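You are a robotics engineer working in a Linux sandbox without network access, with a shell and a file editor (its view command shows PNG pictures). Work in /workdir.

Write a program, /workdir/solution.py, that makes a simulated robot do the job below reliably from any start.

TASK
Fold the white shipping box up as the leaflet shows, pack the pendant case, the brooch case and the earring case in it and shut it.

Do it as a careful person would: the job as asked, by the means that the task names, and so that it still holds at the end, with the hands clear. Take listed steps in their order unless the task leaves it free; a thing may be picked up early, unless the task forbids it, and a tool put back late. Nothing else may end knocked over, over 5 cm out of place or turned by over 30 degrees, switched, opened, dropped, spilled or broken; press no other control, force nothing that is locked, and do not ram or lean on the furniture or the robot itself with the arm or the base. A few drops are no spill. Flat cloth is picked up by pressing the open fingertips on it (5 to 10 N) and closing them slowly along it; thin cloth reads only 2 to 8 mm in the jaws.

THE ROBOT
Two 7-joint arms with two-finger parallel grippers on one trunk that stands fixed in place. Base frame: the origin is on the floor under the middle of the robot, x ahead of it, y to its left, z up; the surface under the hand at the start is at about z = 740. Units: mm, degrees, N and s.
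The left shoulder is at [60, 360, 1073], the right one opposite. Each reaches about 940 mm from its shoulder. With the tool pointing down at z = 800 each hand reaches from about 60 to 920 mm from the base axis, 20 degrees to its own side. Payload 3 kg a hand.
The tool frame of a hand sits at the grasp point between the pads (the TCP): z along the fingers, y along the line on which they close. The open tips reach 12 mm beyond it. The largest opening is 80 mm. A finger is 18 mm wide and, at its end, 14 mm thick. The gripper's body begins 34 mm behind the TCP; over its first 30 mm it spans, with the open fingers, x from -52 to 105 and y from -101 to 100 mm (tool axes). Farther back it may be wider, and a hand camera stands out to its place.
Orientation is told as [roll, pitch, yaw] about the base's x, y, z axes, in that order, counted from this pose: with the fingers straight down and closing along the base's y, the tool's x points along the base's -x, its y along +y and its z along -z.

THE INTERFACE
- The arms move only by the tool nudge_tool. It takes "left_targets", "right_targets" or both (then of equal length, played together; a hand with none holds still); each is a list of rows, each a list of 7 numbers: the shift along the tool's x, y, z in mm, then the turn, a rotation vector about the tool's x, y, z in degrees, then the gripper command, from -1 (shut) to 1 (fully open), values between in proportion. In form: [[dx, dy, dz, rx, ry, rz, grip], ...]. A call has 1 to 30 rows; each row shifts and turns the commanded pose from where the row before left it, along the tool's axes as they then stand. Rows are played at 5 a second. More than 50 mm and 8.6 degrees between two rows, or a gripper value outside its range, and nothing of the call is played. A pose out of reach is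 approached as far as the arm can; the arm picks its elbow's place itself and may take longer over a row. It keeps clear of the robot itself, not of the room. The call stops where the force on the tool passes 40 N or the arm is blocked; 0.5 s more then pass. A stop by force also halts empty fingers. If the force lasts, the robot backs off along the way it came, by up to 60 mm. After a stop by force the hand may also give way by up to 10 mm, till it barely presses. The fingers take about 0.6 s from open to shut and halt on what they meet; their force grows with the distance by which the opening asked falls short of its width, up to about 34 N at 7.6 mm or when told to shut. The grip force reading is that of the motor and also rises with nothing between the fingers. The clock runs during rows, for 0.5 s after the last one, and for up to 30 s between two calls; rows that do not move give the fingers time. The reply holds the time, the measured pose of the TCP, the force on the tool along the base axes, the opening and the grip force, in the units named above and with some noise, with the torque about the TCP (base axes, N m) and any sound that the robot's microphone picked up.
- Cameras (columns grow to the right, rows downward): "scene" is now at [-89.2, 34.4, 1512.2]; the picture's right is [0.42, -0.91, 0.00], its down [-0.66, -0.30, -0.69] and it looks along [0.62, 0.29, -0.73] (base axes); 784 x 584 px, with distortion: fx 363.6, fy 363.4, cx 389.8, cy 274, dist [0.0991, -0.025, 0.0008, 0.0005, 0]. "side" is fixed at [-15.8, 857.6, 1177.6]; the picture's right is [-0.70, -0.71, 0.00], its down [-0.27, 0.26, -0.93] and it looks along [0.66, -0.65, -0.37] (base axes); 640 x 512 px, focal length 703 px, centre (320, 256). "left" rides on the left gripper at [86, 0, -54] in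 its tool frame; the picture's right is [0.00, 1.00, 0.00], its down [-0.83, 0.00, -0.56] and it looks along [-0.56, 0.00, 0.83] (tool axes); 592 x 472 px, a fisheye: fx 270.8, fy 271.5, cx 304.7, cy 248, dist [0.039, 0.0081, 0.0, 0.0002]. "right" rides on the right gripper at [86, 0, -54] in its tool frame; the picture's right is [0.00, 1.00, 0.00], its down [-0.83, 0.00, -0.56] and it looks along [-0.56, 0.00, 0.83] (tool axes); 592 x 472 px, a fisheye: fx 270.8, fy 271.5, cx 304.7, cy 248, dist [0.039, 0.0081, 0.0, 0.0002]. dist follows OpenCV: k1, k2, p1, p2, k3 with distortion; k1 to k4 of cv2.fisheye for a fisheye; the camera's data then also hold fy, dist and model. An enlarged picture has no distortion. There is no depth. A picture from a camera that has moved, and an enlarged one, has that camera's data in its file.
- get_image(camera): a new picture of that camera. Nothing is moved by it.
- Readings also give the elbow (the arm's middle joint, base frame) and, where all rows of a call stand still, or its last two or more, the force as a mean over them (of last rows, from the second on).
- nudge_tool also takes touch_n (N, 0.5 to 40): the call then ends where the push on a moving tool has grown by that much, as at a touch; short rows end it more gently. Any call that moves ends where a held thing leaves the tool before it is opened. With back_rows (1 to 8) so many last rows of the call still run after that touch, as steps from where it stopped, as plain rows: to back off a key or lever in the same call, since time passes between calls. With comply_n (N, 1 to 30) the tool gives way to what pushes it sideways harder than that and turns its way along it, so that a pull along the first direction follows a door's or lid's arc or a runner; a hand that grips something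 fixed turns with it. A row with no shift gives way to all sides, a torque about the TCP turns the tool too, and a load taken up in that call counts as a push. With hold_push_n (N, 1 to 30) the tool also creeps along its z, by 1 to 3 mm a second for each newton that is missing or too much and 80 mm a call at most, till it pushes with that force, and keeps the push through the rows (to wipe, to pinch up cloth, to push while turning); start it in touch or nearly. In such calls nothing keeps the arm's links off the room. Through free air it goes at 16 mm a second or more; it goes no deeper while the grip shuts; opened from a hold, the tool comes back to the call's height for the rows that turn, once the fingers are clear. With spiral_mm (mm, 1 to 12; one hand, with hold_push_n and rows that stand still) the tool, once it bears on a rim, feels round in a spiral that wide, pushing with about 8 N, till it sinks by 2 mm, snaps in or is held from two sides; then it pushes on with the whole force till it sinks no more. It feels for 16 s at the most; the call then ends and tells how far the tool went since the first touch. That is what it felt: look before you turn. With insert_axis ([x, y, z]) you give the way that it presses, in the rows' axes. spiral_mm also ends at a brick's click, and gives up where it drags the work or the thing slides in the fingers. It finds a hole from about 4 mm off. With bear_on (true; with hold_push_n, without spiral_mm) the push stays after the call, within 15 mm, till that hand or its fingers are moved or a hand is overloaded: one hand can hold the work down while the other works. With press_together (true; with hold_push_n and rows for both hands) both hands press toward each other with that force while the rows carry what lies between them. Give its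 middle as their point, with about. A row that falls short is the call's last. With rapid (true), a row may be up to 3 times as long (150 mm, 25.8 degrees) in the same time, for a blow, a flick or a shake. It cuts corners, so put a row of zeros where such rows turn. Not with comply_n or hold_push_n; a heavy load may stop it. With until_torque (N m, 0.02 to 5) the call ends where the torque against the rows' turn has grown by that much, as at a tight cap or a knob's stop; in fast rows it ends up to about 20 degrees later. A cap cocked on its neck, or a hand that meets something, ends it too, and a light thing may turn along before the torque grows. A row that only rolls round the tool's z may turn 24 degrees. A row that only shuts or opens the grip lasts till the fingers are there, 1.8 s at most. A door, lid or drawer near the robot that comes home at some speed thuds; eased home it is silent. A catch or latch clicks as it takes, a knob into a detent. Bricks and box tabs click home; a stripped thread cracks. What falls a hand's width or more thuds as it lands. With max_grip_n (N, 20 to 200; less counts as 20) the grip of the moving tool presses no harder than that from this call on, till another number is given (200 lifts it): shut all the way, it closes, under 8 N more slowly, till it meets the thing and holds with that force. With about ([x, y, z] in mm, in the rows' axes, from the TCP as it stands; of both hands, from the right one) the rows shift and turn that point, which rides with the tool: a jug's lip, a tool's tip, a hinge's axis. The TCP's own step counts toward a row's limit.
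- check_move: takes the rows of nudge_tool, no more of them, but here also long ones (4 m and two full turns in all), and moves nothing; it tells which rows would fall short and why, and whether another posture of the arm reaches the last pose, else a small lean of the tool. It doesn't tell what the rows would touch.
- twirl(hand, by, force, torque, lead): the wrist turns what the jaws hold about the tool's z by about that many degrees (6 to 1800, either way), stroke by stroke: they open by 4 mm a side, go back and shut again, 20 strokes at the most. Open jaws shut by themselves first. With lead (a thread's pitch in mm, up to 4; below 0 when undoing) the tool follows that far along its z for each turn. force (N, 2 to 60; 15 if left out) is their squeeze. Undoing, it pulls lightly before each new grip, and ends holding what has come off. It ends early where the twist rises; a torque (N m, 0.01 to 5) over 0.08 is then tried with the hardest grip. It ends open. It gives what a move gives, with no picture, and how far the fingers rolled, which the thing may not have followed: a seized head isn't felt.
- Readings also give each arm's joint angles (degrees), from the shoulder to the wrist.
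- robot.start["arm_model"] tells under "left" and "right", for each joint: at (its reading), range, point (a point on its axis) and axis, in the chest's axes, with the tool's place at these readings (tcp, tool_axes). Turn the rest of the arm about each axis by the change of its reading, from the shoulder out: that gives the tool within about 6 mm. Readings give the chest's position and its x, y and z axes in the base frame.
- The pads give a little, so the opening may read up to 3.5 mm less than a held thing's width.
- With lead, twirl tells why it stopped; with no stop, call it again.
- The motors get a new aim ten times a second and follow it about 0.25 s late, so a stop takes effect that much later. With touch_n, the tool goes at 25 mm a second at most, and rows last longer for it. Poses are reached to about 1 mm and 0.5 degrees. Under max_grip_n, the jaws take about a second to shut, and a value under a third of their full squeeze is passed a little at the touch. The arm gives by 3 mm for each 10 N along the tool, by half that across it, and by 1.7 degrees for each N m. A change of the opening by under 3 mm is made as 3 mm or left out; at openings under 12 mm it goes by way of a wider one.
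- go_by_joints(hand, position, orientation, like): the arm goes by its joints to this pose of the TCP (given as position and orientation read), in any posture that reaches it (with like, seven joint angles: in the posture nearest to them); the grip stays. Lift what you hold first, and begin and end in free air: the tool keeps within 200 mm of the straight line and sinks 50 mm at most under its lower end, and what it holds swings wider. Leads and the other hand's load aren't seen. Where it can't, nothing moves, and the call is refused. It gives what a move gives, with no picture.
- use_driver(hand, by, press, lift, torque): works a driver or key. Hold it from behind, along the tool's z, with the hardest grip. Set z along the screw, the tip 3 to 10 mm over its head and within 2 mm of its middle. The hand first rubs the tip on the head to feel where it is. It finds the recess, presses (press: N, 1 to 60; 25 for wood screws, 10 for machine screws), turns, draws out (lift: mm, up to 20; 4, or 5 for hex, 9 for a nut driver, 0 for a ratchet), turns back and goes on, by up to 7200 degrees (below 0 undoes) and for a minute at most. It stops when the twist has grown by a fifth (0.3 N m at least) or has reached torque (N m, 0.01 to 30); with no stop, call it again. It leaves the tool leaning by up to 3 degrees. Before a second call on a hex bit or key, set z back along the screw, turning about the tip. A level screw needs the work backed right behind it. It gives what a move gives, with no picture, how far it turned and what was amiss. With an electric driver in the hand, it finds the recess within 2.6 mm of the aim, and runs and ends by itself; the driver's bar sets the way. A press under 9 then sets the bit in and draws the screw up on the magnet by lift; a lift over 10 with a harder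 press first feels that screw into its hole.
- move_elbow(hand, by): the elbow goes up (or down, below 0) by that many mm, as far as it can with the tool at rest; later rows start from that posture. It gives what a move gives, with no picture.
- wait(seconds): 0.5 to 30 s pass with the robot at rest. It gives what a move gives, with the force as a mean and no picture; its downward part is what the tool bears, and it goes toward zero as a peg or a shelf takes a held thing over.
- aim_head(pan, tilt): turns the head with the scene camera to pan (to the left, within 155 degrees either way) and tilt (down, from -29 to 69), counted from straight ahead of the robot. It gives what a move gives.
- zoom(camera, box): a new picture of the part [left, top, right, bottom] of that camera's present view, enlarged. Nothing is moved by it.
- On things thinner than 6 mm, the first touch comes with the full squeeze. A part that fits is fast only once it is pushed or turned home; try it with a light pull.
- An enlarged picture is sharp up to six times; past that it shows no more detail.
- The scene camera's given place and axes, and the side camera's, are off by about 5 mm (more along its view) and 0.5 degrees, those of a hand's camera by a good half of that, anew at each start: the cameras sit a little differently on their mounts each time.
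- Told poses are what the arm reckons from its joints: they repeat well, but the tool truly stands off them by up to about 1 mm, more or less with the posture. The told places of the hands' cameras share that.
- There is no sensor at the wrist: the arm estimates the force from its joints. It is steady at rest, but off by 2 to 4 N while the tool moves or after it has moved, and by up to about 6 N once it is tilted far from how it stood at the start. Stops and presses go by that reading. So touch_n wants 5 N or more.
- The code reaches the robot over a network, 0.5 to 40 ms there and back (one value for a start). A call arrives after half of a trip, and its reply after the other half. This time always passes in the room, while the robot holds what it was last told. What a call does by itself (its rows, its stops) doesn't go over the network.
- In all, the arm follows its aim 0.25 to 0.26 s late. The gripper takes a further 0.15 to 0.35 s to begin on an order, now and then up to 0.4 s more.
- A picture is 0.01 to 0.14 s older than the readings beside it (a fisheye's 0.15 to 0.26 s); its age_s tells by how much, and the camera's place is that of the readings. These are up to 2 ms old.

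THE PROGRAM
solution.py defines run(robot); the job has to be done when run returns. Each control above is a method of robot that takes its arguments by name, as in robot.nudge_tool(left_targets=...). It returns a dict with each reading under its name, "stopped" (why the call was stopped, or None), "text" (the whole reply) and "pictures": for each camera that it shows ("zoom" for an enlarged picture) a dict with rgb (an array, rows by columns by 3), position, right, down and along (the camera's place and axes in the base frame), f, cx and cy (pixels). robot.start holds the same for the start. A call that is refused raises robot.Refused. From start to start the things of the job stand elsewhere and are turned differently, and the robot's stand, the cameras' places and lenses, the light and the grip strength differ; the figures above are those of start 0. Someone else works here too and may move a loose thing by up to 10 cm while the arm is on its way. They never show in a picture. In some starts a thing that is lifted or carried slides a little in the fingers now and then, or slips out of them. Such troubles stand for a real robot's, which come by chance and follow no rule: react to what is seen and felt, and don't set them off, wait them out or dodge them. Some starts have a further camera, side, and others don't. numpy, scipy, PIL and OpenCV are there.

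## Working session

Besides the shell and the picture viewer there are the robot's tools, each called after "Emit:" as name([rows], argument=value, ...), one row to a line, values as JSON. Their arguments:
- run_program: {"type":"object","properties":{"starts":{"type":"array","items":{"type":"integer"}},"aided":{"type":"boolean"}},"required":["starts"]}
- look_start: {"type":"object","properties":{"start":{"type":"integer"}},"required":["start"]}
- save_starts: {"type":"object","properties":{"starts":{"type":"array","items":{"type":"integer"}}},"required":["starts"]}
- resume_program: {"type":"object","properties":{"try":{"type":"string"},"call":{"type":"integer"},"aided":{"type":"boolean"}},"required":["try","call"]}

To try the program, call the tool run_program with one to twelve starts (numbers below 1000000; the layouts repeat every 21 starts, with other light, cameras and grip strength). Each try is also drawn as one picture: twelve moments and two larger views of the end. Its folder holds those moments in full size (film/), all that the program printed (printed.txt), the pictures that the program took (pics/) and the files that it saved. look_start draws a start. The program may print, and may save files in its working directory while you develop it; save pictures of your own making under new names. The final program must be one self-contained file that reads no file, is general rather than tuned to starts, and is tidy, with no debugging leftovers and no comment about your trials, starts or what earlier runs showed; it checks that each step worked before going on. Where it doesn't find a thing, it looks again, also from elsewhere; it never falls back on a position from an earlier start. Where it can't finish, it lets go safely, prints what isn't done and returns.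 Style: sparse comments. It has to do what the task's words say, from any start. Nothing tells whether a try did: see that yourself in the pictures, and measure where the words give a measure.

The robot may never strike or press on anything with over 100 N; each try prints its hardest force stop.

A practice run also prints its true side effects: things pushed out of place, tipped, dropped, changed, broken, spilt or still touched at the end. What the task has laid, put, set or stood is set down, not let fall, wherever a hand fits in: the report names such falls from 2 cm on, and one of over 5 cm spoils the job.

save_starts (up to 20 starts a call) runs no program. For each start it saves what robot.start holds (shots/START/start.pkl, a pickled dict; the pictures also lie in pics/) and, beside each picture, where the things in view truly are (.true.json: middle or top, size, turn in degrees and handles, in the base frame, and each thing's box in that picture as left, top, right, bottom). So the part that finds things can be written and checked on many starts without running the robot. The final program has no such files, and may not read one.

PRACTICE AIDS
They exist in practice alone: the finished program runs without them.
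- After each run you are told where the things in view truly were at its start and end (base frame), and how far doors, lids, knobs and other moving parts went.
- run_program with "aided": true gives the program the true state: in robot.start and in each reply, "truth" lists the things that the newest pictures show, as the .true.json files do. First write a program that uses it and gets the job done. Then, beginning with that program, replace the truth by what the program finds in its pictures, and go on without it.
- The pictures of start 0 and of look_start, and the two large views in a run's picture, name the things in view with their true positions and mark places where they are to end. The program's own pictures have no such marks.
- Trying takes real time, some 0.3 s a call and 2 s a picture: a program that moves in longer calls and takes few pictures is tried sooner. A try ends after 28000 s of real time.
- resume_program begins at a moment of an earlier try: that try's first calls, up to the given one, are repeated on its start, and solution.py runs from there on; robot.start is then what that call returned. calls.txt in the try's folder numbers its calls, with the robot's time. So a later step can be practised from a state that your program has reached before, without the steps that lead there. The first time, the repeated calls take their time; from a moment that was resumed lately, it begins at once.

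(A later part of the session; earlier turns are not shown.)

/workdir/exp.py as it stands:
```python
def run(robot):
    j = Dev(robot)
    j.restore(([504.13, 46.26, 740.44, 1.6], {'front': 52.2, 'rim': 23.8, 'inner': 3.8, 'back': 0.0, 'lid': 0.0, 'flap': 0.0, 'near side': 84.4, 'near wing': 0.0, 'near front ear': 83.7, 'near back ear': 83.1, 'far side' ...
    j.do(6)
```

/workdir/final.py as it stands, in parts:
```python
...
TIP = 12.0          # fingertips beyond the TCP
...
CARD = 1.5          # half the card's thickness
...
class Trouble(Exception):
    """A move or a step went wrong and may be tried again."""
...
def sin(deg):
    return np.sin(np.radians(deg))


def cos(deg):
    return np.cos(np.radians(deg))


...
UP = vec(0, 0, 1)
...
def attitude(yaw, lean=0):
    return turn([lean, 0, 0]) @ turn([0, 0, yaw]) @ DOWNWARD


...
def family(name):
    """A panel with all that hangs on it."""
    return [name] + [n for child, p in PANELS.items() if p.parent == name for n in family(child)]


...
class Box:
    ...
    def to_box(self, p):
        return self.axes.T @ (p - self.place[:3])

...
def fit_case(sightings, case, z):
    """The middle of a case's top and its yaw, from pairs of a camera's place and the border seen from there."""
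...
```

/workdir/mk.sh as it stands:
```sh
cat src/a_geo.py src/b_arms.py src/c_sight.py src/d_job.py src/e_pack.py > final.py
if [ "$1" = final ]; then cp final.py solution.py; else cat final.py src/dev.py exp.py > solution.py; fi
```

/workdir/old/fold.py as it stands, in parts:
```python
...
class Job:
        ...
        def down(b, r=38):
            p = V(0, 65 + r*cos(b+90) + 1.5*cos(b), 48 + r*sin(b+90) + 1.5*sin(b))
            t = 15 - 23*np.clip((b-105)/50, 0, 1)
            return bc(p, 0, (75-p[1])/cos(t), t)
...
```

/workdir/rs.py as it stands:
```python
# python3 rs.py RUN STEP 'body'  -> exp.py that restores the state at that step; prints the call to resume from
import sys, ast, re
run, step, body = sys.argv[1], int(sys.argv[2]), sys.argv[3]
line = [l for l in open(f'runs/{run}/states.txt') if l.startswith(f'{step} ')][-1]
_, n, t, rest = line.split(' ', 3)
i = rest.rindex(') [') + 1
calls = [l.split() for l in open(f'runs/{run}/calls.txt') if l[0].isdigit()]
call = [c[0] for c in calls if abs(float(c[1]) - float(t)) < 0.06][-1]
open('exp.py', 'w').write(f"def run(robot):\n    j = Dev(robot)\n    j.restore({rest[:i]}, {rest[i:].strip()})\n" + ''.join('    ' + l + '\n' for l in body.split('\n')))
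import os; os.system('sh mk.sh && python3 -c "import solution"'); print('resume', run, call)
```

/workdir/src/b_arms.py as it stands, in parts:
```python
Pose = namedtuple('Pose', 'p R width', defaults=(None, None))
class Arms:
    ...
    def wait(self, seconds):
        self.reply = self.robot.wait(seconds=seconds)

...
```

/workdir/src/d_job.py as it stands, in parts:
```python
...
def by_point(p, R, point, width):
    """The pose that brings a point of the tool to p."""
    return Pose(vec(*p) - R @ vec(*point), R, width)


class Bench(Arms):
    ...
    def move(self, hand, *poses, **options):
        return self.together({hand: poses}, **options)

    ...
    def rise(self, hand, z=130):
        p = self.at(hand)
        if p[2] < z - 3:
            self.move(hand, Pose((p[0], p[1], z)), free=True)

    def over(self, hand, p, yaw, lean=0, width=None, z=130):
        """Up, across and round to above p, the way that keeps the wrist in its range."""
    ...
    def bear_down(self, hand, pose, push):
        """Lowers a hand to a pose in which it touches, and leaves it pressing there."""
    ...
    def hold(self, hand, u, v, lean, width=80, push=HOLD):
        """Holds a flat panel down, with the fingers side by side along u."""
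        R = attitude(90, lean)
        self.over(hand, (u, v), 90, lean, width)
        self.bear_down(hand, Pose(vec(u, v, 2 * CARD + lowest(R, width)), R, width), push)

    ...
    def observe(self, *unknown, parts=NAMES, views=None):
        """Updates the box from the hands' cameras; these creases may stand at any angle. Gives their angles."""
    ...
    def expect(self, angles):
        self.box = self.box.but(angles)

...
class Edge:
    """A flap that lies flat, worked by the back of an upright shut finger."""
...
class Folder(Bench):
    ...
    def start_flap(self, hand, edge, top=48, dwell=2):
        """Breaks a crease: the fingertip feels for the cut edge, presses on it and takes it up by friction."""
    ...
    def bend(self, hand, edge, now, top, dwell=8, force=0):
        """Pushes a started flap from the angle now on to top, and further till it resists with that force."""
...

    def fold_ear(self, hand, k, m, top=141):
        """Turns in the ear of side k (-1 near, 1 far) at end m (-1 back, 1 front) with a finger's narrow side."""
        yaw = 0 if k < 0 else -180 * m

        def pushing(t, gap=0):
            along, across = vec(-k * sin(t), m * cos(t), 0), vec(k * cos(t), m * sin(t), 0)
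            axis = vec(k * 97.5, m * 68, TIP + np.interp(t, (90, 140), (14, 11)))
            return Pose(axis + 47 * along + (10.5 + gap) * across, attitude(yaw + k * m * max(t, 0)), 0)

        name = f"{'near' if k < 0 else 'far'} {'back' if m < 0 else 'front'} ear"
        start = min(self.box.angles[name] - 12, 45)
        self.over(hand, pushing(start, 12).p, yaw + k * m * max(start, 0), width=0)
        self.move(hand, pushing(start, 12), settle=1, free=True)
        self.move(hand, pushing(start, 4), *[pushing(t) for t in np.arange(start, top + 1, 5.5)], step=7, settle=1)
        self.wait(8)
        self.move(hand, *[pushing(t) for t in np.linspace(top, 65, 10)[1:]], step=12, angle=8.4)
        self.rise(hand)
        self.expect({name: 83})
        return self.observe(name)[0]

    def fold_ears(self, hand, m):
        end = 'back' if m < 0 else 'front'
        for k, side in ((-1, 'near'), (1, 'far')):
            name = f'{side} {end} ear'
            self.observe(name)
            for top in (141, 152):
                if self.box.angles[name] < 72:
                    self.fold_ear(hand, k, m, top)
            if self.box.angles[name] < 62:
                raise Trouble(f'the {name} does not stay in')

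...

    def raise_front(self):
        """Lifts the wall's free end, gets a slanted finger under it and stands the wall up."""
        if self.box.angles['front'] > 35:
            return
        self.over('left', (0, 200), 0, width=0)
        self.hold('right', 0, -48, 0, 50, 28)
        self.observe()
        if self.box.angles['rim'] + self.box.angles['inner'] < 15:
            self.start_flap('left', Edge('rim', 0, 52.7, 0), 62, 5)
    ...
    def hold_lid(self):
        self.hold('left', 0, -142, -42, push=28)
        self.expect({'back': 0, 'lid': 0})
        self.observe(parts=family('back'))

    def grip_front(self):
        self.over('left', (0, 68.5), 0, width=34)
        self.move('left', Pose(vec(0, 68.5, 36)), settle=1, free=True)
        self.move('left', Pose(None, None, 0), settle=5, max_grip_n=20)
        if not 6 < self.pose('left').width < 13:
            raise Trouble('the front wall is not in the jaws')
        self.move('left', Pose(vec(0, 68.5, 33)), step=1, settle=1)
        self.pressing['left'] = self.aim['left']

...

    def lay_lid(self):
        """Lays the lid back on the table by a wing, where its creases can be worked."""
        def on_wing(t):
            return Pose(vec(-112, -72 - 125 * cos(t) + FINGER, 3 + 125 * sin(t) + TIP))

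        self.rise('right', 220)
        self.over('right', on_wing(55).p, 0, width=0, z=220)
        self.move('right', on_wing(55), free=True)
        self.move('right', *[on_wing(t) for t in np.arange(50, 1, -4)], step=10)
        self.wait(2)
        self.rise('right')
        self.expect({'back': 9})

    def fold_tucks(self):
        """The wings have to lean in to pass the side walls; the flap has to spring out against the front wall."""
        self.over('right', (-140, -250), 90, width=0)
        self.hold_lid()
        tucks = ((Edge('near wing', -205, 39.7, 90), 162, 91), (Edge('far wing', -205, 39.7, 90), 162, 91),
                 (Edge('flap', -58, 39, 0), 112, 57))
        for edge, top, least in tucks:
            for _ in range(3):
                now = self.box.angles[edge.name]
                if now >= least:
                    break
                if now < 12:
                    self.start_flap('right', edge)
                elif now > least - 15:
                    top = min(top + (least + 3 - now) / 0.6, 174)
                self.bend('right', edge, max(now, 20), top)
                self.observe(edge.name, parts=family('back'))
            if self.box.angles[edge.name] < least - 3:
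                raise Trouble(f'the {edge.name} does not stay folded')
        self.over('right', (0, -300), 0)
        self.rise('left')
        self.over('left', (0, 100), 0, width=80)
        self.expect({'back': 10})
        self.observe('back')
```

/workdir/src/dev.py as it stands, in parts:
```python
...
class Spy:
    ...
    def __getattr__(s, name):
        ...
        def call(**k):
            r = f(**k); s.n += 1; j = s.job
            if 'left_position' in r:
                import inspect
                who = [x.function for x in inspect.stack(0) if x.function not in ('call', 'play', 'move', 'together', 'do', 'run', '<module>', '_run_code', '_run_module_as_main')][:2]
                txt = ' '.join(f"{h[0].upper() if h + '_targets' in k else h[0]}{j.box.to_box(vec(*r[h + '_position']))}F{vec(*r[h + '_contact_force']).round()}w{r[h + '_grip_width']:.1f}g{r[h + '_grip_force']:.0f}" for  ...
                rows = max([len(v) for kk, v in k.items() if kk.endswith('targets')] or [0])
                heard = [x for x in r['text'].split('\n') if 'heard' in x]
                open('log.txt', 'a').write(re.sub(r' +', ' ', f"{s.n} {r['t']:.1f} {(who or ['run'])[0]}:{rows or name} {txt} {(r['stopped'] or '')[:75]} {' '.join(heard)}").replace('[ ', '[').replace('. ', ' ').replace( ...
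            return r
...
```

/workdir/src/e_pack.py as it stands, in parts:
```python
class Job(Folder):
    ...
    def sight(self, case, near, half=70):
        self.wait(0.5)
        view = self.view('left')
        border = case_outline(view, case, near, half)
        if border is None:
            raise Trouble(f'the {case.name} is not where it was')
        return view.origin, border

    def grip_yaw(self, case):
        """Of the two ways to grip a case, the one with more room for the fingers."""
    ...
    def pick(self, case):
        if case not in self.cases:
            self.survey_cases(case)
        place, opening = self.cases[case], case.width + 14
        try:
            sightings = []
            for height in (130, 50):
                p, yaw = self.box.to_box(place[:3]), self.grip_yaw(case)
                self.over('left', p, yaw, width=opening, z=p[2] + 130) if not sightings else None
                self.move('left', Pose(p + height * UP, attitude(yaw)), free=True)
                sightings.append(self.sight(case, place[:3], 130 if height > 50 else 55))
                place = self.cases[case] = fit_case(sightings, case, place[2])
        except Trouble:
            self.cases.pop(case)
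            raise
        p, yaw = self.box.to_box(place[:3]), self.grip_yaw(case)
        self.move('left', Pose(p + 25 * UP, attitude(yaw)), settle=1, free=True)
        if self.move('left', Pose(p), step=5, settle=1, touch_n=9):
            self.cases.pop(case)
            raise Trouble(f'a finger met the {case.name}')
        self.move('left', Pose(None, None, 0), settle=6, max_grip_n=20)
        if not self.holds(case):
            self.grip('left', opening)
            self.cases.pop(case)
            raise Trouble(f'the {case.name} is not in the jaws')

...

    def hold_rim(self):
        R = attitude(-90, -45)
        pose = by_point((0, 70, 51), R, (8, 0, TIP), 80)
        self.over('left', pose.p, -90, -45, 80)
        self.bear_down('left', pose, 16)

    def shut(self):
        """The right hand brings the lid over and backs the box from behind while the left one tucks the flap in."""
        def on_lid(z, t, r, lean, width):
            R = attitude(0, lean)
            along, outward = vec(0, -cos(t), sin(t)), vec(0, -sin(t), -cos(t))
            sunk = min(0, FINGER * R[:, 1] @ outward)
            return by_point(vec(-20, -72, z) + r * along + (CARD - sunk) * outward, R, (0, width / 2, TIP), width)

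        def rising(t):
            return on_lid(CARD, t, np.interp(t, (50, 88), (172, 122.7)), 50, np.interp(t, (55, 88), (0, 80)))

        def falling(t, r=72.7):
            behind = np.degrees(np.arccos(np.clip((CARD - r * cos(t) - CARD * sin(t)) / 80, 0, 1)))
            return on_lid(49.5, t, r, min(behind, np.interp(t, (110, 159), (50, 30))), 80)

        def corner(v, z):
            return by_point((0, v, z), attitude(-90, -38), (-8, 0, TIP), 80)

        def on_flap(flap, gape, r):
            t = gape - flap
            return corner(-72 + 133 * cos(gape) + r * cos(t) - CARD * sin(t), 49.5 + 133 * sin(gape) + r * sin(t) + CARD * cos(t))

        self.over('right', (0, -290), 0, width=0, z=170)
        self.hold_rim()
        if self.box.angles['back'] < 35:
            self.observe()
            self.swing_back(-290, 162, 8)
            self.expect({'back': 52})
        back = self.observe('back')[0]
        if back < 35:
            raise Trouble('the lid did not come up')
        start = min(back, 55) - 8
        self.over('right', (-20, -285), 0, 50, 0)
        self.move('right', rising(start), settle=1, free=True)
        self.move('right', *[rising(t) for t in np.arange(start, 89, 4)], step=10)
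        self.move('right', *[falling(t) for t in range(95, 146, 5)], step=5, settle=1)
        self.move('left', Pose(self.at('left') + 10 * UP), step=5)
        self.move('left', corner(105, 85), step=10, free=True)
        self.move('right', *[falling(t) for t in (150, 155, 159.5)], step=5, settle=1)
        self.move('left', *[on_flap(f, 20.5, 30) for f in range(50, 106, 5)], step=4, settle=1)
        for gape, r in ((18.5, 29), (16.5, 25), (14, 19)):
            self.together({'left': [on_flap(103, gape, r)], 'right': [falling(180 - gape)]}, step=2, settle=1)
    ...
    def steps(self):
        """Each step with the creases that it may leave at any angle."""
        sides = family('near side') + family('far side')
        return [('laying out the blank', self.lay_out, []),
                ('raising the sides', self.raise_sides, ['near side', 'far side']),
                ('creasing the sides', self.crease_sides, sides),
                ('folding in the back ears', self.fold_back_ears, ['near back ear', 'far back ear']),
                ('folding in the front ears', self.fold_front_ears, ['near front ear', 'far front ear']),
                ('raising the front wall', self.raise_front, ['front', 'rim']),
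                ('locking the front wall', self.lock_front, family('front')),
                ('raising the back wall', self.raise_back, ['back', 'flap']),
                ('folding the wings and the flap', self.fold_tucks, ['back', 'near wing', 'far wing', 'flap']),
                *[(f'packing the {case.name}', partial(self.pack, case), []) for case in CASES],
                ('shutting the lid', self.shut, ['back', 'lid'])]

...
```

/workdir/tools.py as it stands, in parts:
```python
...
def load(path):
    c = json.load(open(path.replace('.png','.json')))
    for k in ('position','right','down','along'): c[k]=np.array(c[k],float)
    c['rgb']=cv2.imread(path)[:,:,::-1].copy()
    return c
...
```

View /workdir/runs/066_start19/film.png

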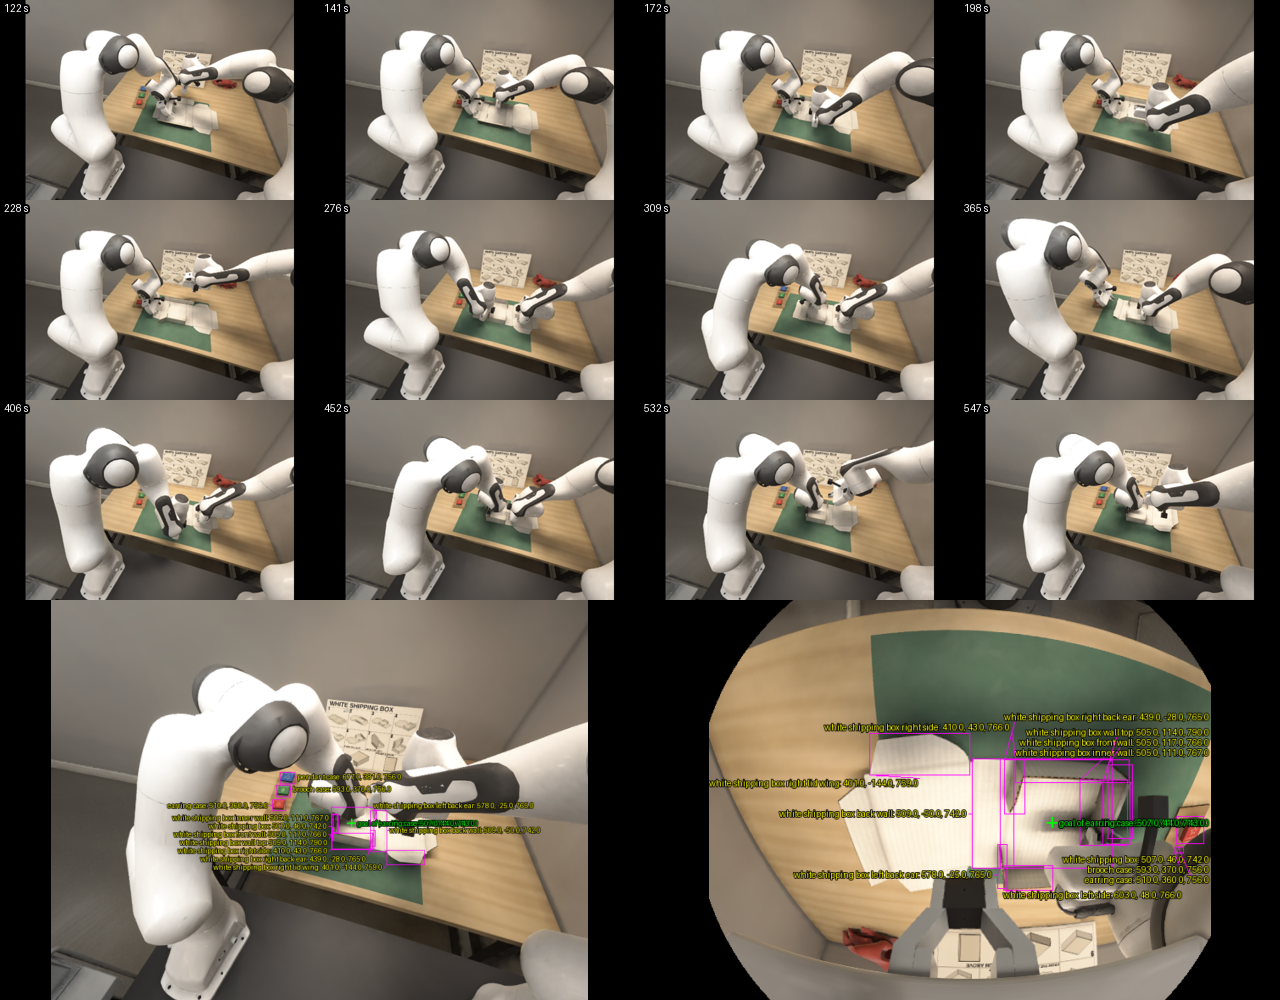

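```bash
cd /workdir; python3 - <<'E'
import pickle,glob
for run in ('059_start19','062_start19','066_start19'):
    out=[]
    for f in sorted(glob.glob(f'runs/{run}/obs*.pkl')):
        T=pickle.load(open(f,'rb'))[-1]
        out.append(f"{f[-7:-4]}:{T.get('back',{}).get('now')},{T.get('lid',{}).get('now')}")
    print(run,' '.join(out))
E
grep -l "bw=" runs/04*/printed.txt runs/05*/printed.txt; grep -h "bw=\|  li=\| l=" runs/04[1-6]*/printed.txt | cut -c1-150 | head -30
```

```text
059_start19 003:-0.0,0.0 005:-0.0,0.0 013:0.0,0.0
062_start19 002:-0.0,0.0 004:-0.0,None 006:-0.0,None 008:-0.0,None 010:-0.1,0.1 012:-0.1,0.1 014:-0.1,0.1 016:-0.1,0.1 018:-0.0,0.0 020:-0.0,0.0 022:-0.0,0.0 024:0.0,-0.0 026:0.0,-0.0 028:0.0,-0.0 030:-0.0,0.0 032:-0.0,0.1 034:-0.0,0.1 036:-0.0,0.0 038:-0.0,0.0 040:None,23.9
066_start19 002:-0.0,0.0 004:-0.0,0.1 006:-0.0,0.1 008:-0.0,0.0 010:-0.0,0.0 012:None,14.8
runs/042_start0/printed.txt
runs/044_start0/printed.txt
runs/045_start0/printed.txt
runs/046_start0/printed.txt
runs/047_start0/printed.txt
runs/048_start0/printed.txt
runs/049_start0/printed.txt
runs/050_start0/printed.txt
runs/051_start0/printed.txt
runs/052_start0/printed.txt
runs/053_start0/printed.txt
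runs/054_start0/printed.txt
runs/055_start0/printed.txt
   # one (511.0, -4.0, 742.0, 4.0, 0) l=17
   # rest (511.0, -4.0, 741.0, 4.0, 0) l=1
   # in (510.0, 18.0, 741.0, 4.0, 0) fw=89 iw=87 l=4 wt=92
   # up (508.0, 40.0, 741.0, 4.0, 0) bw=7
   # one (509.0, -2.0, 741.0, 4.0, 0) fw=90 l=7
   # rest (509.0, -6.0, 742.0, 4.0, 0) l=0
   # in (509.0, -7.0, 742.0, 4.0, 0) l=4 lf=37
   # up (509.0, -7.0, 744.0, 4.0, 2) fw=90 l=14 rbe=84
   # up (509.0, -7.0, 741.0, 4.0, 0) bw=89 fw=90 l=12
   # rest (509.0, -7.0, 741.0, 4.0, 0) bw=35 l=0 lf=35
   # down (509.0, -7.0, 741.0, 4.0, 0) bw=4 l=-3
   # rest (509.0, -7.0, 741.0, 4.0, 0) bw=9
   # start (509.0, -7.0, 741.0, 4.0, 0) bw=9 fw=90 iw=99 l=-3 lbe=90 lf=35 ls=90 rbe=84 rs=90 wt=81
   # one (513.0, -2.0, 741.0, 9.0, 0) bw=15
   # up (508.0, 12.0, 742.0, 23.0, 1) bw=12 l=-0 rbe=78 rlw=7
   # over (464.0, 23.0, 745.0, 48.0, 2) bw=10 l=-1 rbe=74 rlw=0
   # free (465.0, 24.0, 744.0, 48.0, 2) bw=4 rs=91
   # grip (479.0, 173.0, 741.0, 11.0, 0) bw=7 rbe=102
   # over (462.0, 235.0, 757.0, 12.0, 12) bw=13 lf=30 rbe=85
   # free (441.0, 291.0, 758.0, 14.0, 14) bw=16 lf=35 rbe=83
   # start (509.0, -7.0, 741.0, 4.0, 0) bw=9 fw=90 iw=99 l=-3 lbe=90 ls=90 rbe=84 rfe=90 rs=90 wt=81
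   # held (509.0, -8.0, 753.0, 4.0, 9) iw=98 l=0 lf=35
   # grip (510.0, -9.0, 741.0, 4.0, 0) bw=11 iw=99
   # over (511.0, 4.0, 741.0, 4.0, 0) fw=91 l=1 lf=112 rfe=91
```

```bash
cd /workdir; ls runs/066_start19/film runs/066_start19/pics; python3 - <<'E'
import cv2,glob,numpy as np
f=sorted(glob.glob('runs/066_start19/film/*'))
ims=[cv2.imread(x) for x in f]
print([ (x,i.shape) for x,i in zip(f,ims)][-4:])
p=sorted(glob.glob('runs/066_start19/pics/*.png'))
a=[cv2.imread(x) for x in f if '532' in x or '_11' in x or x.endswith('10.png')]
b=cv2.imread([x for x in p if 'right' in x][-1])
i=ims[10]; h,w=i.shape[:2]
c=cv2.resize(i[int(h*.3):int(h*.8),int(w*.42):int(w*.92)],None,fx=2,fy=2,interpolation=cv2.INTER_CUBIC)
b=cv2.resize(b,(int(b.shape[1]*c.shape[0]/b.shape[0]),c.shape[0]))
cv2.imwrite('v/a.png',np.hstack([c,b]))
E
```

```text
runs/066_start19/film:
00_122s.png
01_141s.png
02_172s.png
03_198s.png
04_228s.png
05_276s.png
06_309s.png
07_365s.png
08_406s.png
09_452s.png
10_532s.png
11_547s.png

runs/066_start19/pics:
255_right.json
255_right.png
262_left.json
262_left.png
263_right.json
263_right.png
286_left.json
286_left.png
287_right.json
287_right.png
303_left.json
303_left.png
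304_right.json
304_right.png
312_left.json
312_left.png
313_right.json
313_right.png
329_left.json
329_left.png
330_right.json
330_right.png
345_left.json
345_left.png
346_right.json
346_right.png
351_scene.json
351_scene.png
[('runs/066_start19/film/08_406s.png', (400, 640, 3)), ('runs/066_start19/film/09_452s.png', (400, 640, 3)), ('runs/066_start19/film/10_532s.png', (400, 640, 3)), ('runs/066_start19/film/11_547s.png', (400, 640, 3))]
```

View /workdir/v/a.png

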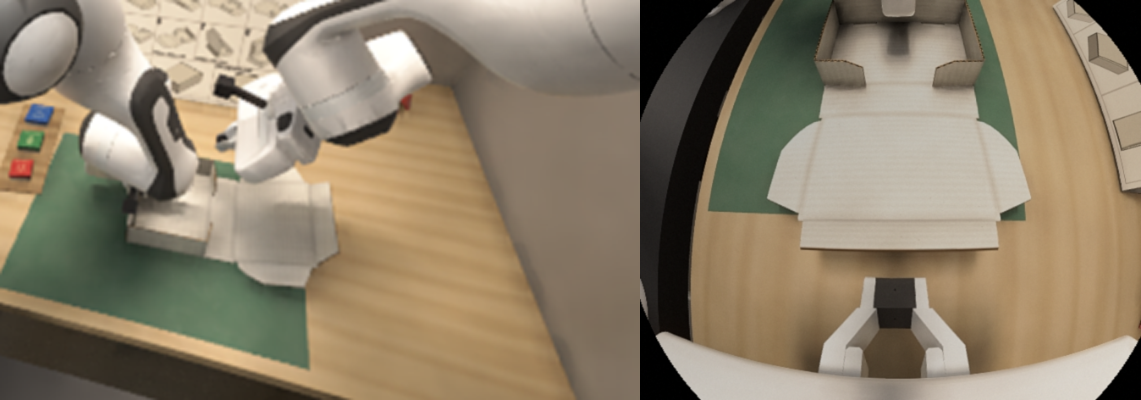

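```bash
cd /workdir; python3 - <<'E'
s=open('src/d_job.py').read()
a=s.index("    def fold_ears(self"); b=s.index("    def raise_front(self):")
s=s[:a]+'''    def fold_ears(self, hand, m, tops, least):
        end = 'back' if m < 0 else 'front'
        for k, side in ((-1, 'near'), (1, 'far')):
            name = f'{side} {end} ear'
            self.observe(name)
            for top in tops:
                if self.box.angles[name] < least:
                    self.fold_ear(hand, k, m, top)
            if self.box.angles[name] < least - 10:
                raise Trouble(f'the {name} does not stay in')

    def fold_back_ears(self):
        """These go in past square, or their tips would pin the back wall down."""
        if 'left' not in self.pressing:
            self.over('right', (0, -150), 90, width=0)
            self.hold('left', 0, 150, -35)
        self.fold_ears('right', -1, (158, 168), 86)

    def fold_front_ears(self):
        self.over('right', (0, -200), 90, z=150)
        self.over('left', (-60, 190), 0, z=150)
        self.hold('right', 0, -160, 20)
        self.fold_ears('left', 1, (141, 152), 72)

'''+s[b:]
s=s.replace("def fold_ear(self, hand, k, m, top=141):","def fold_ear(self, hand, k, m, top):")
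s=s.replace("for t in np.arange(start, top + 1, 5.5)], step=7, settle=1)","for t in np.linspace(start, top, 28)], step=7, settle=1)")
s=s.replace("self.expect({name: 83})\n        return self.observe(name)[0]","self.expect({name: 0.58 * top})\n        self.observe(name)")
a=s.index("    def grip_front(self):"); b=s.index("    def lay_lid(self):")
s=s[:a]+'''    def hold_rim(self):
        pose = by_point((0, 70, 51), attitude(-90, -45), (8, 0, TIP), 80)
        self.over('left', pose.p, -90, -45, 80)
        self.bear_down('left', pose, 22)

    def swing_back(self, entry, r, dwell):
        """Gets a slanted finger under the lid's end and stands the back wall up with it."""
        R = attitude(-90, 45)

        def under(v, z):
            return by_point((0, v, z), R, (9, 0, TIP), 0)

        def lifting(t):
            reach = np.interp(t, (12, 40), (r, 155))
            return under(-72 - reach * cos(t), CARD + reach * sin(t))

        self.over('right', under(entry, 0).p, -90, 45, 0, z=110)
        self.hold_rim()
        self.observe()
        self.move('right', under(entry, 14.5), settle=1, free=True)
        self.move('right', under(-77 - r, 14.5), lifting(7), lifting(12), step=6)
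        self.move('right', *[lifting(t) for t in np.arange(15, 100, 3)], step=12)
        self.wait(dwell)
        self.move('right', *[lifting(t) for t in np.arange(95, 34, -5)], under(-285, 110), step=15)

    def raise_back(self):
        """The flap is started first, so that a finger gets under the lid."""
        if self.box.angles['flap'] < 25:
            self.over('right', (-60, -304), 0, width=0)
            self.hold_lid()
            edge = Edge('flap', -58, 39, 0)
            self.start_flap('right', edge)
            self.bend('right', edge, 20, 70, 3)
            if self.observe('flap', parts=family('back'))[0] < 25:
                raise Trouble('the flap did not come up')
            self.over('left', (0, 100), 0)
        self.swing_back(-302, 198, 0.5)
        self.expect({'back': 36})
        raised = self.observe('back', 'lid')[0]
        self.lay_lid()
        self.rise('left')
        self.observe('back', 'lid')
        if raised < 20:
            raise Trouble('the back wall did not come up')

'''+s[b:]
s=s.replace("""        self.over('right', (0, -300), 0)
        self.rise('left')
        self.over('left', (0, 100), 0, width=80)
        self.expect({'back': 10})
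        self.observe('back')""","""        self.over('right', (0, -300), 0)
        self.over('left', (0, 100), 0, width=80)
        self.expect({'back': 10})
        self.observe('back')

    def stand_back(self):
        if self.box.angles['back'] < 35:
            self.swing_back(-290, 162, 8)
            self.expect({'back': 52})
            if self.observe('back', 'lid')[0] < 35:
                raise Trouble('the back wall does not stay up')
            self.rise('left')""")
open('src/d_job.py','w').write(s)
s=open('src/e_pack.py').read()
a=s.index("    def hold_rim(self):"); b=s.index("    def shut(self):")
s=s[:a]+s[b:]
s=s.replace("""        self.over('right', (0, -290), 0, width=0, z=170)
        self.hold_rim()
        if self.box.angles['back'] < 35:
            self.observe()
            self.swing_back(-290, 162, 8)
            self.expect({'back': 52})
        back = self.observe('back')[0]
        if back < 35:
            raise Trouble('the lid did not come up')
        start = min(back, 55) - 8
        self.over('right', (-20, -285), 0, 50, 0)
""","""        self.stand_back()
        self.over('right', (-20, -285), 0, 50, 0)
        self.hold_rim()
        start = min(self.observe('back')[0], 55) - 8
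""")
s=s.replace("""                *[(f'packing the""","""                ('standing the back wall up', self.stand_back, ['back', 'lid']),
                *[(f'packing the""")
s=s.replace("""            sightings = []
            for height in (130, 50):
                p, yaw = self.box.to_box(place[:3]), self.grip_yaw(case)
                self.over('left', p, yaw, width=opening, z=p[2] + 130) if not sightings else None
                self.move('left', Pose(p + height * UP, attitude(yaw)), free=True)
                sightings.append(self.sight(case, place[:3], 130 if height > 50 else 55))
                place = self.cases[case] = fit_case(sightings, case, place[2])
""","""            sightings = []
            for height, half in ((130, 130), (50, 55)):
                p = self.box.to_box(place[:3])
                self.over('left', p, self.grip_yaw(case), width=opening, z=p[2] + height)
                sightings.append(self.sight(case, place[:3], half))
                place = self.cases[case] = fit_case(sightings, case, place[2])
""")
open('src/e_pack.py','w').write(s)
s=open('src/dev.py').read()
s=s.replace("heard = [x for x in r['text'].split('\\n') if 'heard' in x]","heard = [x[:200] for x in r['text'].split('\\n') if 'heard' in x or 'out of reach' in x]")
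open('src/dev.py','w').write(s)
E
python3 rs.py 062_start19 3 "j.do(3)"; grep -n "^3 " runs/062_start19/states.txt | rev | cut -c1-60 | rev
```

```text
resume 062_start19 117bash: rev: command not found
bash: rev: command not found
```

Emit:
resume_program(try="062_start19", call=117, aided=true)

```text
start 19: the program ran to its end; ended at 288 s after 44 calls; force stops 1, the hardest at 41 N; side effects: order box lid is still touched; order box right front ear is still touched; picture: runs/067_start19/film.png
truly, at the start (base frame, mm): white shipping box middle [670.0, 120.0, 741.0], turned -180.0 degrees; pendant case middle [677.0, 381.0, 756.0], turned 92.0 degrees; white shipping box inside top [670.0, 118.0, 743.0], turned -180.0 degrees; brooch case middle [593.0, 370.0, 756.0], turned 97.0 degrees; earring case middle [510.0, 360.0, 756.0], turned 102.0 degrees; white shipping box back wall middle [670.0, 24.0, 741.0], turned to -0.0 degrees (shut 90.0, open 0.0); white shipping box lid middle [670.0, -67.0, 741.0], turned to 0.0 degrees (shut 90.0, open 0.0); white shipping box left back ear middle [790.0, 24.0, 741.0], turned to 0.0 degrees (shut 90.0, open 0.0); white shipping box right back ear middle [550.0, 24.0, 741.0], turned to 0.0 degrees (shut 90.0, open 0.0); white shipping box left lid wing middle [780.0, -70.0, 741.0], turned to 0.0 degrees (shut 90.0, open 0.0); white shipping box right lid wing middle [560.0, -70.0, 741.0], turned to 0.0 degrees (shut 90.0, open 0.0); white shipping box left side middle [791.0, 120.0, 741.0], turned to 0.0 degrees (shut 90.0, open 0.0); white shipping box right side middle [549.0, 120.0, 741.0], turned to 0.0 degrees (shut 90.0, open 0.0); white shipping box lid flap middle [670.0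, -153.0, 741.0], turned to 0.0 degrees (shut 90.0, open 0.0); box leaflet middle [930.0, 60.0, 873.0], turned -90.0 degrees; white shipping box front wall middle [670.0, 215.0, 741.0], turned to -0.0 degrees (shut 90.0, open 0.0)
truly, at the end (base frame, mm): white shipping box middle [496.0, 28.0, 742.0], turned -174.0 degrees; pendant case middle [677.0, 381.0, 756.0], turned 92.0 degrees; white shipping box inside top [496.0, 26.0, 743.0], turned -174.0 degrees; brooch case middle [593.0, 370.0, 756.0], turned 97.0 degrees; earring case middle [510.0, 360.0, 756.0], turned 102.0 degrees; white shipping box right front ear middle [421.0, 92.0, 765.0], turned to 82.0 degrees (shut 90.0, open 0.0); white shipping box lid middle [516.0, -157.0, 741.0], turned to 0.0 degrees (shut 90.0, open 0.0); white shipping box front wall middle [485.0, 123.0, 742.0], turned to 0.0 degrees (shut 90.0, open 0.0); white shipping box back wall middle [506.0, -67.0, 741.0], turned to -0.0 degrees (shut 90.0, open 0.0); white shipping box wall top middle [482.0, 150.0, 742.0], turned to -0.2 degrees (shut 90.0, open 0.0); white shipping box inner wall middle [479.0, 177.0, 742.0], turned to 0.2 degrees (shut 90.0, open 0.0); white shipping box right side middle [400.0, 17.0, 766.0], turned to 90.7 degrees (shut 90.0, open 0.0); white shipping box right back ear middle [434.0, -46.0, 765.0], turned to 93.8 degrees (shut 90.0, open 0.0); white shipping box left back ear middle [575.0, -30.0, 768.0], turned to 93.4 degrees (shut 90.0, open 0.0); white shipping box right lid wing middle [407.0, -172.0, 742.0], turned to 0.2 degrees (shut 90.0, open 0.0); white shipping box left lid wing middle [626.0, -148.0, 742.0], turned to 0.1 degrees (shut 90.0, open 0.0)
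truly, parts that move: white shipping box back wall turns from 90 (shut) to 0 (open) degrees: -0 at the start, -0.5 to 0.1 on the way, -0 at the end; white shipping box lid turns from 90 (shut) to 0 (open) degrees: 0 at the start, 0 to 0.1 on the way, 0 at the end; white shipping box left back ear turns from 90 (shut) to 0 (open) degrees: 0 at the start, -24.2 to 157.7 on the way, 93.4 at the end; white shipping box right back ear turns from 90 (shut) to 0 (open) degrees: 0 at the start, -68.1 to 158.4 on the way, 93.8 at the end; white shipping box left lid wing turns from 90 (shut) to 0 (open) degrees: 0 at the start, 0 to 0.1 on the way, 0.1 at the end; white shipping box right lid wing turns from 90 (shut) to 0 (open) degrees: 0 at the start, 0 to 0.2 on the way, 0.2 at the end; white shipping box left side turns from 90 (shut) to 0 (open) degrees: 0 at the start, 0 to 146.4 on the way, 83.8 at the end; white shipping box right side turns from 90 (shut) to 0 (open) degrees: 0 at the start, 0 to 159.2 on the way, 90.7 at the end
== 3 folding in the back ears t=192.0
  193 o2 [502.4  45.1   1.5] e[-0.6 -0.9  0.5] 240/335 nbe=-36/-36
  225 o4 [502.2  45.2   1.5] e[-0.8 -0.8  0.5] 284/360 nbe=98/94
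  226 o6 [502.4  45.2   1.5] e[-0.6 -0.8  0.5] 275/353 fbe=-10
  259 o8 [502.5  45.2   1.5] e[-0.5 -0.8  0.5] 282/350 fbe=94/94
== 4 folding in the front ears t=258.8
  272 o10 [502.6  45.4   1.4] e[-0.4 -0.6  0.4] 267/386 nfe=-35/-36
TROUBLE 287.6 stopped in row 14 (right hand): the force on the tool passed its limit at 41 N (the readings are from after the stop); the commanded pose is now the measured one
```

```bash
cd /workdir; tail -9 runs/067_start19/log.txt | cut -c1-190; grep -n "fold_ear" runs/062_start19/log.txt | cut -d: -f2- | cut -c1-140 | sed -n 9,16p; python3 - <<'E'
import cv2,glob,numpy as np
f=sorted(glob.glob('runs/067_start19/film/*'))
ims=[cv2.imread(x) for x in f[-2:]]
out=[]
for i in ims:
    h,w=i.shape[:2]; out.append(cv2.resize(i[int(h*.25):int(h*.8),int(w*.35):int(w*.85)],None,fx=2,fy=2,interpolation=cv2.INTER_CUBIC))
cv2.imwrite('v/a.png',np.hstack(out)); print(f[-2:])
E
```

```text
33 267.8 tuck_elbow:move_elbow l[-59.4 189.8 149.9]F[1 0 1]w80.0g0 r[0.5 -159.6 129.7]F[-1 -2 0]w79.8g0 right hand out of reach, approached as far as the arm can: row 1
34 269.3 bear_down:5 l[-59.4 189.9 149.9]F[-1 2 -1]w80.0g0 R[-0.2 -159.8 23 ]F[-2 -1 0]w79.8g0 
35 271.4 bear_down:8 l[-59.8 190 150.1]F[-1 2 -1]w80.0g0 R[0.1 -159.5 16.7]F[-7 -1 25]w79.6g0 
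36 272.4 wait:wait l[-59.8 190 150.1]F[-1 2 -1]w80.0g0 r[0.1 -159.5 16.7]F[-7 -1 25]w79.6g0 
39 274.8 over:4 L[-146 83.5 129.6]F[-1 -0 1]w0.0g12 r[0.2 -159.7 16.7]F[-8 -0 25]w79.6g0 
40 276.3 fold_ear:5 L[-147 83.5 26 ]F[-0 -0 -0]w0.0g12 r[0.3 -159.7 16.7]F[-7 -1 25]w79.6g0 
41 282.8 fold_ear:30 L[-56.3 93.9 26.5]F[1 2 0]w0.0g12 r[0.3 -159.7 16.7]F[-7 -1 25]w79.6g0 
42 286.1 fold_ear:21 L[-48 64.9 25.1]F[-2 2 1]w0.0g12 r[3.9 -166.4 16.9]F[-1 -1 2]w79.8g0 stopped in row 14 (right hand): the force on the tool passed its limit at 4 
43 287.6 _take_stop:5 l[-48.3 65.3 25.5]F[-2 1 1]w0.0g12 R[3.9 -164.4 16.8]F[-1 -10 24]w79.8g0 
78 269.1 fold_ear:5 L[-147.2 83.3 25.8]F[1 0 -0]w0 r[0.3 -160.1 16.8]F[-7 -2 26]w80 
79 275.6 fold_ear:30 L[-49.3 69.4 25.8]F[0 1 -0]w0 r[0.4 -160.1 16.8]F[-7 -2 26]w80 
80 277.7 fold_ear:8 L[-58.5 39.2 23.9]F[-0 1 0]w0 r[0.4 -160.1 16.8]F[-6 -2 26]w80 
82 290.1 fold_ear:17 L[-59.2 97.5 26.4]F[0 2 -0]w0 r[0.5 -160.1 16.8]F[-6 -2 26]w80 
93 302.1 fold_ear:5 L[135.6 103.8 25.9]F[-1 3 -1]w0 r[1 -160.3 16.8]F[-6 -2 26]w80 
94 308.6 fold_ear:30 L[54.2 47.6 23.3]F[-1 1 0]w0 r[1.1 -160.3 16.8]F[-6 -2 26]w80 
95 309.7 fold_ear:3 L[58.8 39.7 23.7]F[1 0 -1]w0 r[1.1 -160.3 16.8]F[-6 -2 27]w80 
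97 322.1 fold_ear:17 L[60 97.2 25.8]F[1 0 -1]w0 r[1.1 -160.3 16.8]F[-6 -2 27]w80 
['runs/067_start19/film/10_288s.png', 'runs/067_start19/film/11_288s.png']
```

View /workdir/v/a.png

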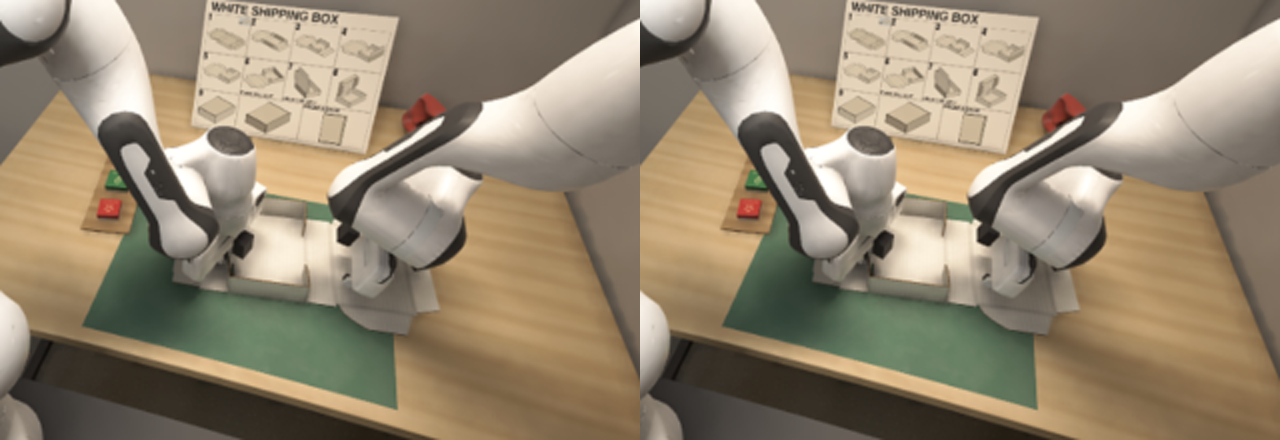

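```bash
cd /workdir; grep " 276.3\| 274.8" runs/067_start19/calls.txt; python3 rs.py 067_start19 4 "j.pressing.clear(); j.aim['left'] = j.pose('left'); j.aim['right'] = j.pressing['right'] = j.pose('right')._replace(p=j.pose('right').p - 9.5 * UP)
k, m, yaw = -1, 1, 0
def pushing(t, gap=0):
    along, across = vec(-k * sin(t), m * cos(t), 0), vec(k * cos(t), m * sin(t), 0)
    axis = vec(k * 97.5, m * 68, TIP + np.interp(t, (90, 140), (14, 11)))
    return Pose(axis + 47 * along + (10.5 + gap) * across, attitude(yaw + k * m * max(t, 0)), 0)
T = lambda tag: (j.true(tag, 'near side', 'near front', 'front', cams=('scene','left')), print('      ', j.truth['']['centre'], j.truth['']['tilt'], j.force('right').round()))
j.move('left', pushing(-47, 4), *[pushing(t) for t in np.linspace(-47, 141, 28)[:17]], step=7); T('a')
for t in (72, 78, 84, 90, 96, 102):
    j.move('left', pushing(t), step=7, angle=4); T(t)"
```

```text
156 274.8 s nudge_tool
157 276.3 s nudge_tool
resume 067_start19 145
```

Emit:
resume_program(try="067_start19", call=157, aided=true)

```text
start 19: the program ran to its end; ended at 288 s after 21 calls; force stops 0; side effects: order box lid is still touched; order box right front ear is still touched; picture: runs/068_start19/film.png
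truly, at the start (base frame, mm): white shipping box middle [670.0, 120.0, 741.0], turned -180.0 degrees; pendant case middle [677.0, 381.0, 756.0], turned 92.0 degrees; white shipping box inside top [670.0, 118.0, 743.0], turned -180.0 degrees; brooch case middle [593.0, 370.0, 756.0], turned 97.0 degrees; earring case middle [510.0, 360.0, 756.0], turned 102.0 degrees; white shipping box back wall middle [670.0, 24.0, 741.0], turned to -0.0 degrees (shut 90.0, open 0.0); white shipping box lid middle [670.0, -67.0, 741.0], turned to 0.0 degrees (shut 90.0, open 0.0); white shipping box left back ear middle [790.0, 24.0, 741.0], turned to 0.0 degrees (shut 90.0, open 0.0); white shipping box right back ear middle [550.0, 24.0, 741.0], turned to 0.0 degrees (shut 90.0, open 0.0); white shipping box left lid wing middle [780.0, -70.0, 741.0], turned to 0.0 degrees (shut 90.0, open 0.0); white shipping box right lid wing middle [560.0, -70.0, 741.0], turned to 0.0 degrees (shut 90.0, open 0.0); white shipping box left side middle [791.0, 120.0, 741.0], turned to 0.0 degrees (shut 90.0, open 0.0); white shipping box right side middle [549.0, 120.0, 741.0], turned to 0.0 degrees (shut 90.0, open 0.0); white shipping box lid flap middle [670.0, -153.0, 741.0], turned to 0.0 degrees (shut 90.0, open 0.0); box leaflet middle [930.0, 60.0, 873.0], turned -90.0 degrees; white shipping box front wall middle [670.0, 215.0, 741.0], turned to -0.0 degrees (shut 90.0, open 0.0)
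truly, at the end (base frame, mm): white shipping box middle [503.0, 46.0, 742.0], turned -179.0 degrees; pendant case middle [677.0, 381.0, 756.0], turned 92.0 degrees; white shipping box inside top [503.0, 44.0, 743.0], turned -179.0 degrees; brooch case middle [593.0, 370.0, 756.0], turned 97.0 degrees; earring case middle [510.0, 360.0, 756.0], turned 102.0 degrees; white shipping box right front ear middle [434.0, 103.0, 765.0], turned to 109.1 degrees (shut 90.0, open 0.0); white shipping box lid middle [508.0, -140.0, 741.0], turned to 0.0 degrees (shut 90.0, open 0.0); white shipping box front wall middle [501.0, 142.0, 742.0], turned to 0.0 degrees (shut 90.0, open 0.0); white shipping box back wall middle [506.0, -50.0, 741.0], turned to 0.2 degrees (shut 90.0, open 0.0); white shipping box wall top middle [500.0, 169.0, 742.0], turned to 0.1 degrees (shut 90.0, open 0.0); white shipping box right side middle [408.0, 43.0, 766.0], turned to 91.8 degrees (shut 90.0, open 0.0); white shipping box inner wall middle [500.0, 196.0, 742.0], turned to 0.2 degrees (shut 90.0, open 0.0); white shipping box lid flap middle [510.0, -226.0, 741.0], turned to 0.0 degrees (shut 90.0, open 0.0); white shipping box left lid wing middle [618.0, -141.0, 742.0], turned to 0.1 degrees (shut 90.0, open 0.0); white shipping box right lid wing middle [398.0, -146.0, 742.0], turned to 0.1 degrees (shut 90.0, open 0.0); white shipping box right back ear middle [436.0, -22.0, 765.0], turned to 94.0 degrees (shut 90.0, open 0.0)
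truly, parts that move: white shipping box back wall turns from 90 (shut) to 0 (open) degrees: -0 at the start, -0.5 to 0.3 on the way, 0.2 at the end; white shipping box lid turns from 90 (shut) to 0 (open) degrees: 0 at the start, 0 to 0.1 on the way, 0 at the end; white shipping box left back ear turns from 90 (shut) to 0 (open) degrees: 0 at the start, -10 to 157.7 on the way, 93.6 at the end; white shipping box right back ear turns from 90 (shut) to 0 (open) degrees: 0 at the start, -35.8 to 158.4 on the way, 94 at the end; white shipping box left lid wing turns from 90 (shut) to 0 (open) degrees: 0 at the start, 0 to 0.1 on the way, 0.1 at the end; white shipping box right lid wing turns from 90 (shut) to 0 (open) degrees: 0 at the start, 0 to 0.1 on the way, 0.1 at the end; white shipping box left side turns from 90 (shut) to 0 (open) degrees: 0 at the start, 0 to 90.9 on the way, 83.8 at the end; white shipping box right side turns from 90 (shut) to 0 (open) degrees: 0 at the start, 0 to 94.4 on the way, 91.8 at the end
  # 282 a [-59.5  97.5  26.3] [-1. -0.  1.] w0.0 g12  fr=-0.1 nfe=66.2 ns=92.1
       [503.0, 46.0, 742.0] 0 [-7. -0. 25.]
  # 283 72 [-56.2  93.   26.8] [-2.  3.  0.] w0.0 g12  fr=-0.3 nfe=72.4 ns=91.9
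       [503.0, 46.0, 742.0] 0 [-7. -1. 25.]
  # 284 78 [-53.7  88.7  26.6] [-3.  3.  1.] w0.0 g12  fr=-0.4 nfe=78.8 ns=92.0
       [503.0, 46.0, 742.0] 0 [-7. -1. 25.]
  # 285 84 [-51.6  83.7  26.8] [-2.  2.  2.] w0.0 g12  fr=0.0 nfe=86.9 ns=91.9
       [503.0, 46.0, 742.0] 0 [-7. -0. 25.]
  # 286 90 [-50.   78.8  26.6] [-4.  2.  1.] w0.0 g12  fr=0.0 nfe=93.6 ns=92.1
       [503.0, 46.0, 742.0] 0 [-7. -1. 25.]
  # 287 96 [-49.5  73.7  26.2] [0. 3. 0.] w0.0 g12  fr=0.0 nfe=101.6 ns=91.5
       [503.0, 46.0, 742.0] 0 [-7. -1. 25.]
  # 288 102 [-49.2  68.   26.2] [2. 2. 1.] w0.0 g12  fr=0.0 nfe=109.1 ns=91.8
       [503.0, 46.0, 742.0] 0 [-7. -1. 25.]
```

```bash
cd /workdir; sed -n 8,32p runs/062_start19/log.txt | cut -d' ' -f2,3,9- | cut -c1-110
```

```text
133.8 over:3 R[163.2 0.2 130.3]F[0 -3 1]w0 
135.3 bend:5 R[164.2 0.1 39.1]F[0 -1 -0]w0 
141.1 bend:26 R[82.5 -0.6 40.8]F[6 -1 2]w0 
142.4 bend:4 R[81.4 -0.4 39.7]F[7 -1 3]w0 
143.7 bend:4 R[80.4 -0.5 38.6]F[6 -3 5]w0 
145.0 bend:4 R[79.4 -0.7 37.4]F[6 -3 8]w0 
146.3 bend:4 R[78.6 -0.3 36.1]F[5 -4 9]w0 
154.8 wait:wait r[77.9 -0.5 35.3]F[4 -4 8]w0 
157.7 bend:12 R[163.6 0.8 55 ]F[-1 -0 0]w0 
158.7 rise:2 R[164.1 -0.1 109.8]F[-1 -1 -1]w0 
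159.7 wait:wait r[164.2 0.1 109.9]F[-1 -1 -1]w0 
161.0 rise:1 R[164.7 1 129.9]F[-1 -1 -1]w0 
163.1 over:8 R[-163.8 -0.2 130.1]F[0 -1 0]w0 
164.6 bend:5 R[-164.4 0.1 39.8]F[-1 -2 -0]w0 
170.5 bend:27 R[-80.4 0.1 41 ]F[-4 -1 4]w0 
171.9 bend:4 R[-78.9 0.1 39.5]F[-6 -2 6]w0 
173.2 bend:4 R[-77.5 0.5 38.5]F[-7 -3 8]w0 
174.5 bend:4 R[-76.1 0 36.4]F[-7 -4 11]w0 
175.8 bend:4 R[-75 0.2 34.8]F[-8 -5 13]w0 
177.1 bend:4 R[-73.9 0.1 32.8]F[-10 -7 16]w0 
178.4 bend:4 R[-73 0.1 31.9]F[-10 -7 18]w0 
186.9 wait:wait r[-71.2 0.3 28 ]F[-2 -3 8]w0 
190.1 bend:13 R[-163.8 -0.2 55.5]F[-0 -1 0]w0 
191.0 rise:2 R[-163 -0.3 110.7]F[0 -1 -1]w0 
192.0 wait:wait r[-163.8 -0.2 110.5]F[-0 -1 0]w0 
```

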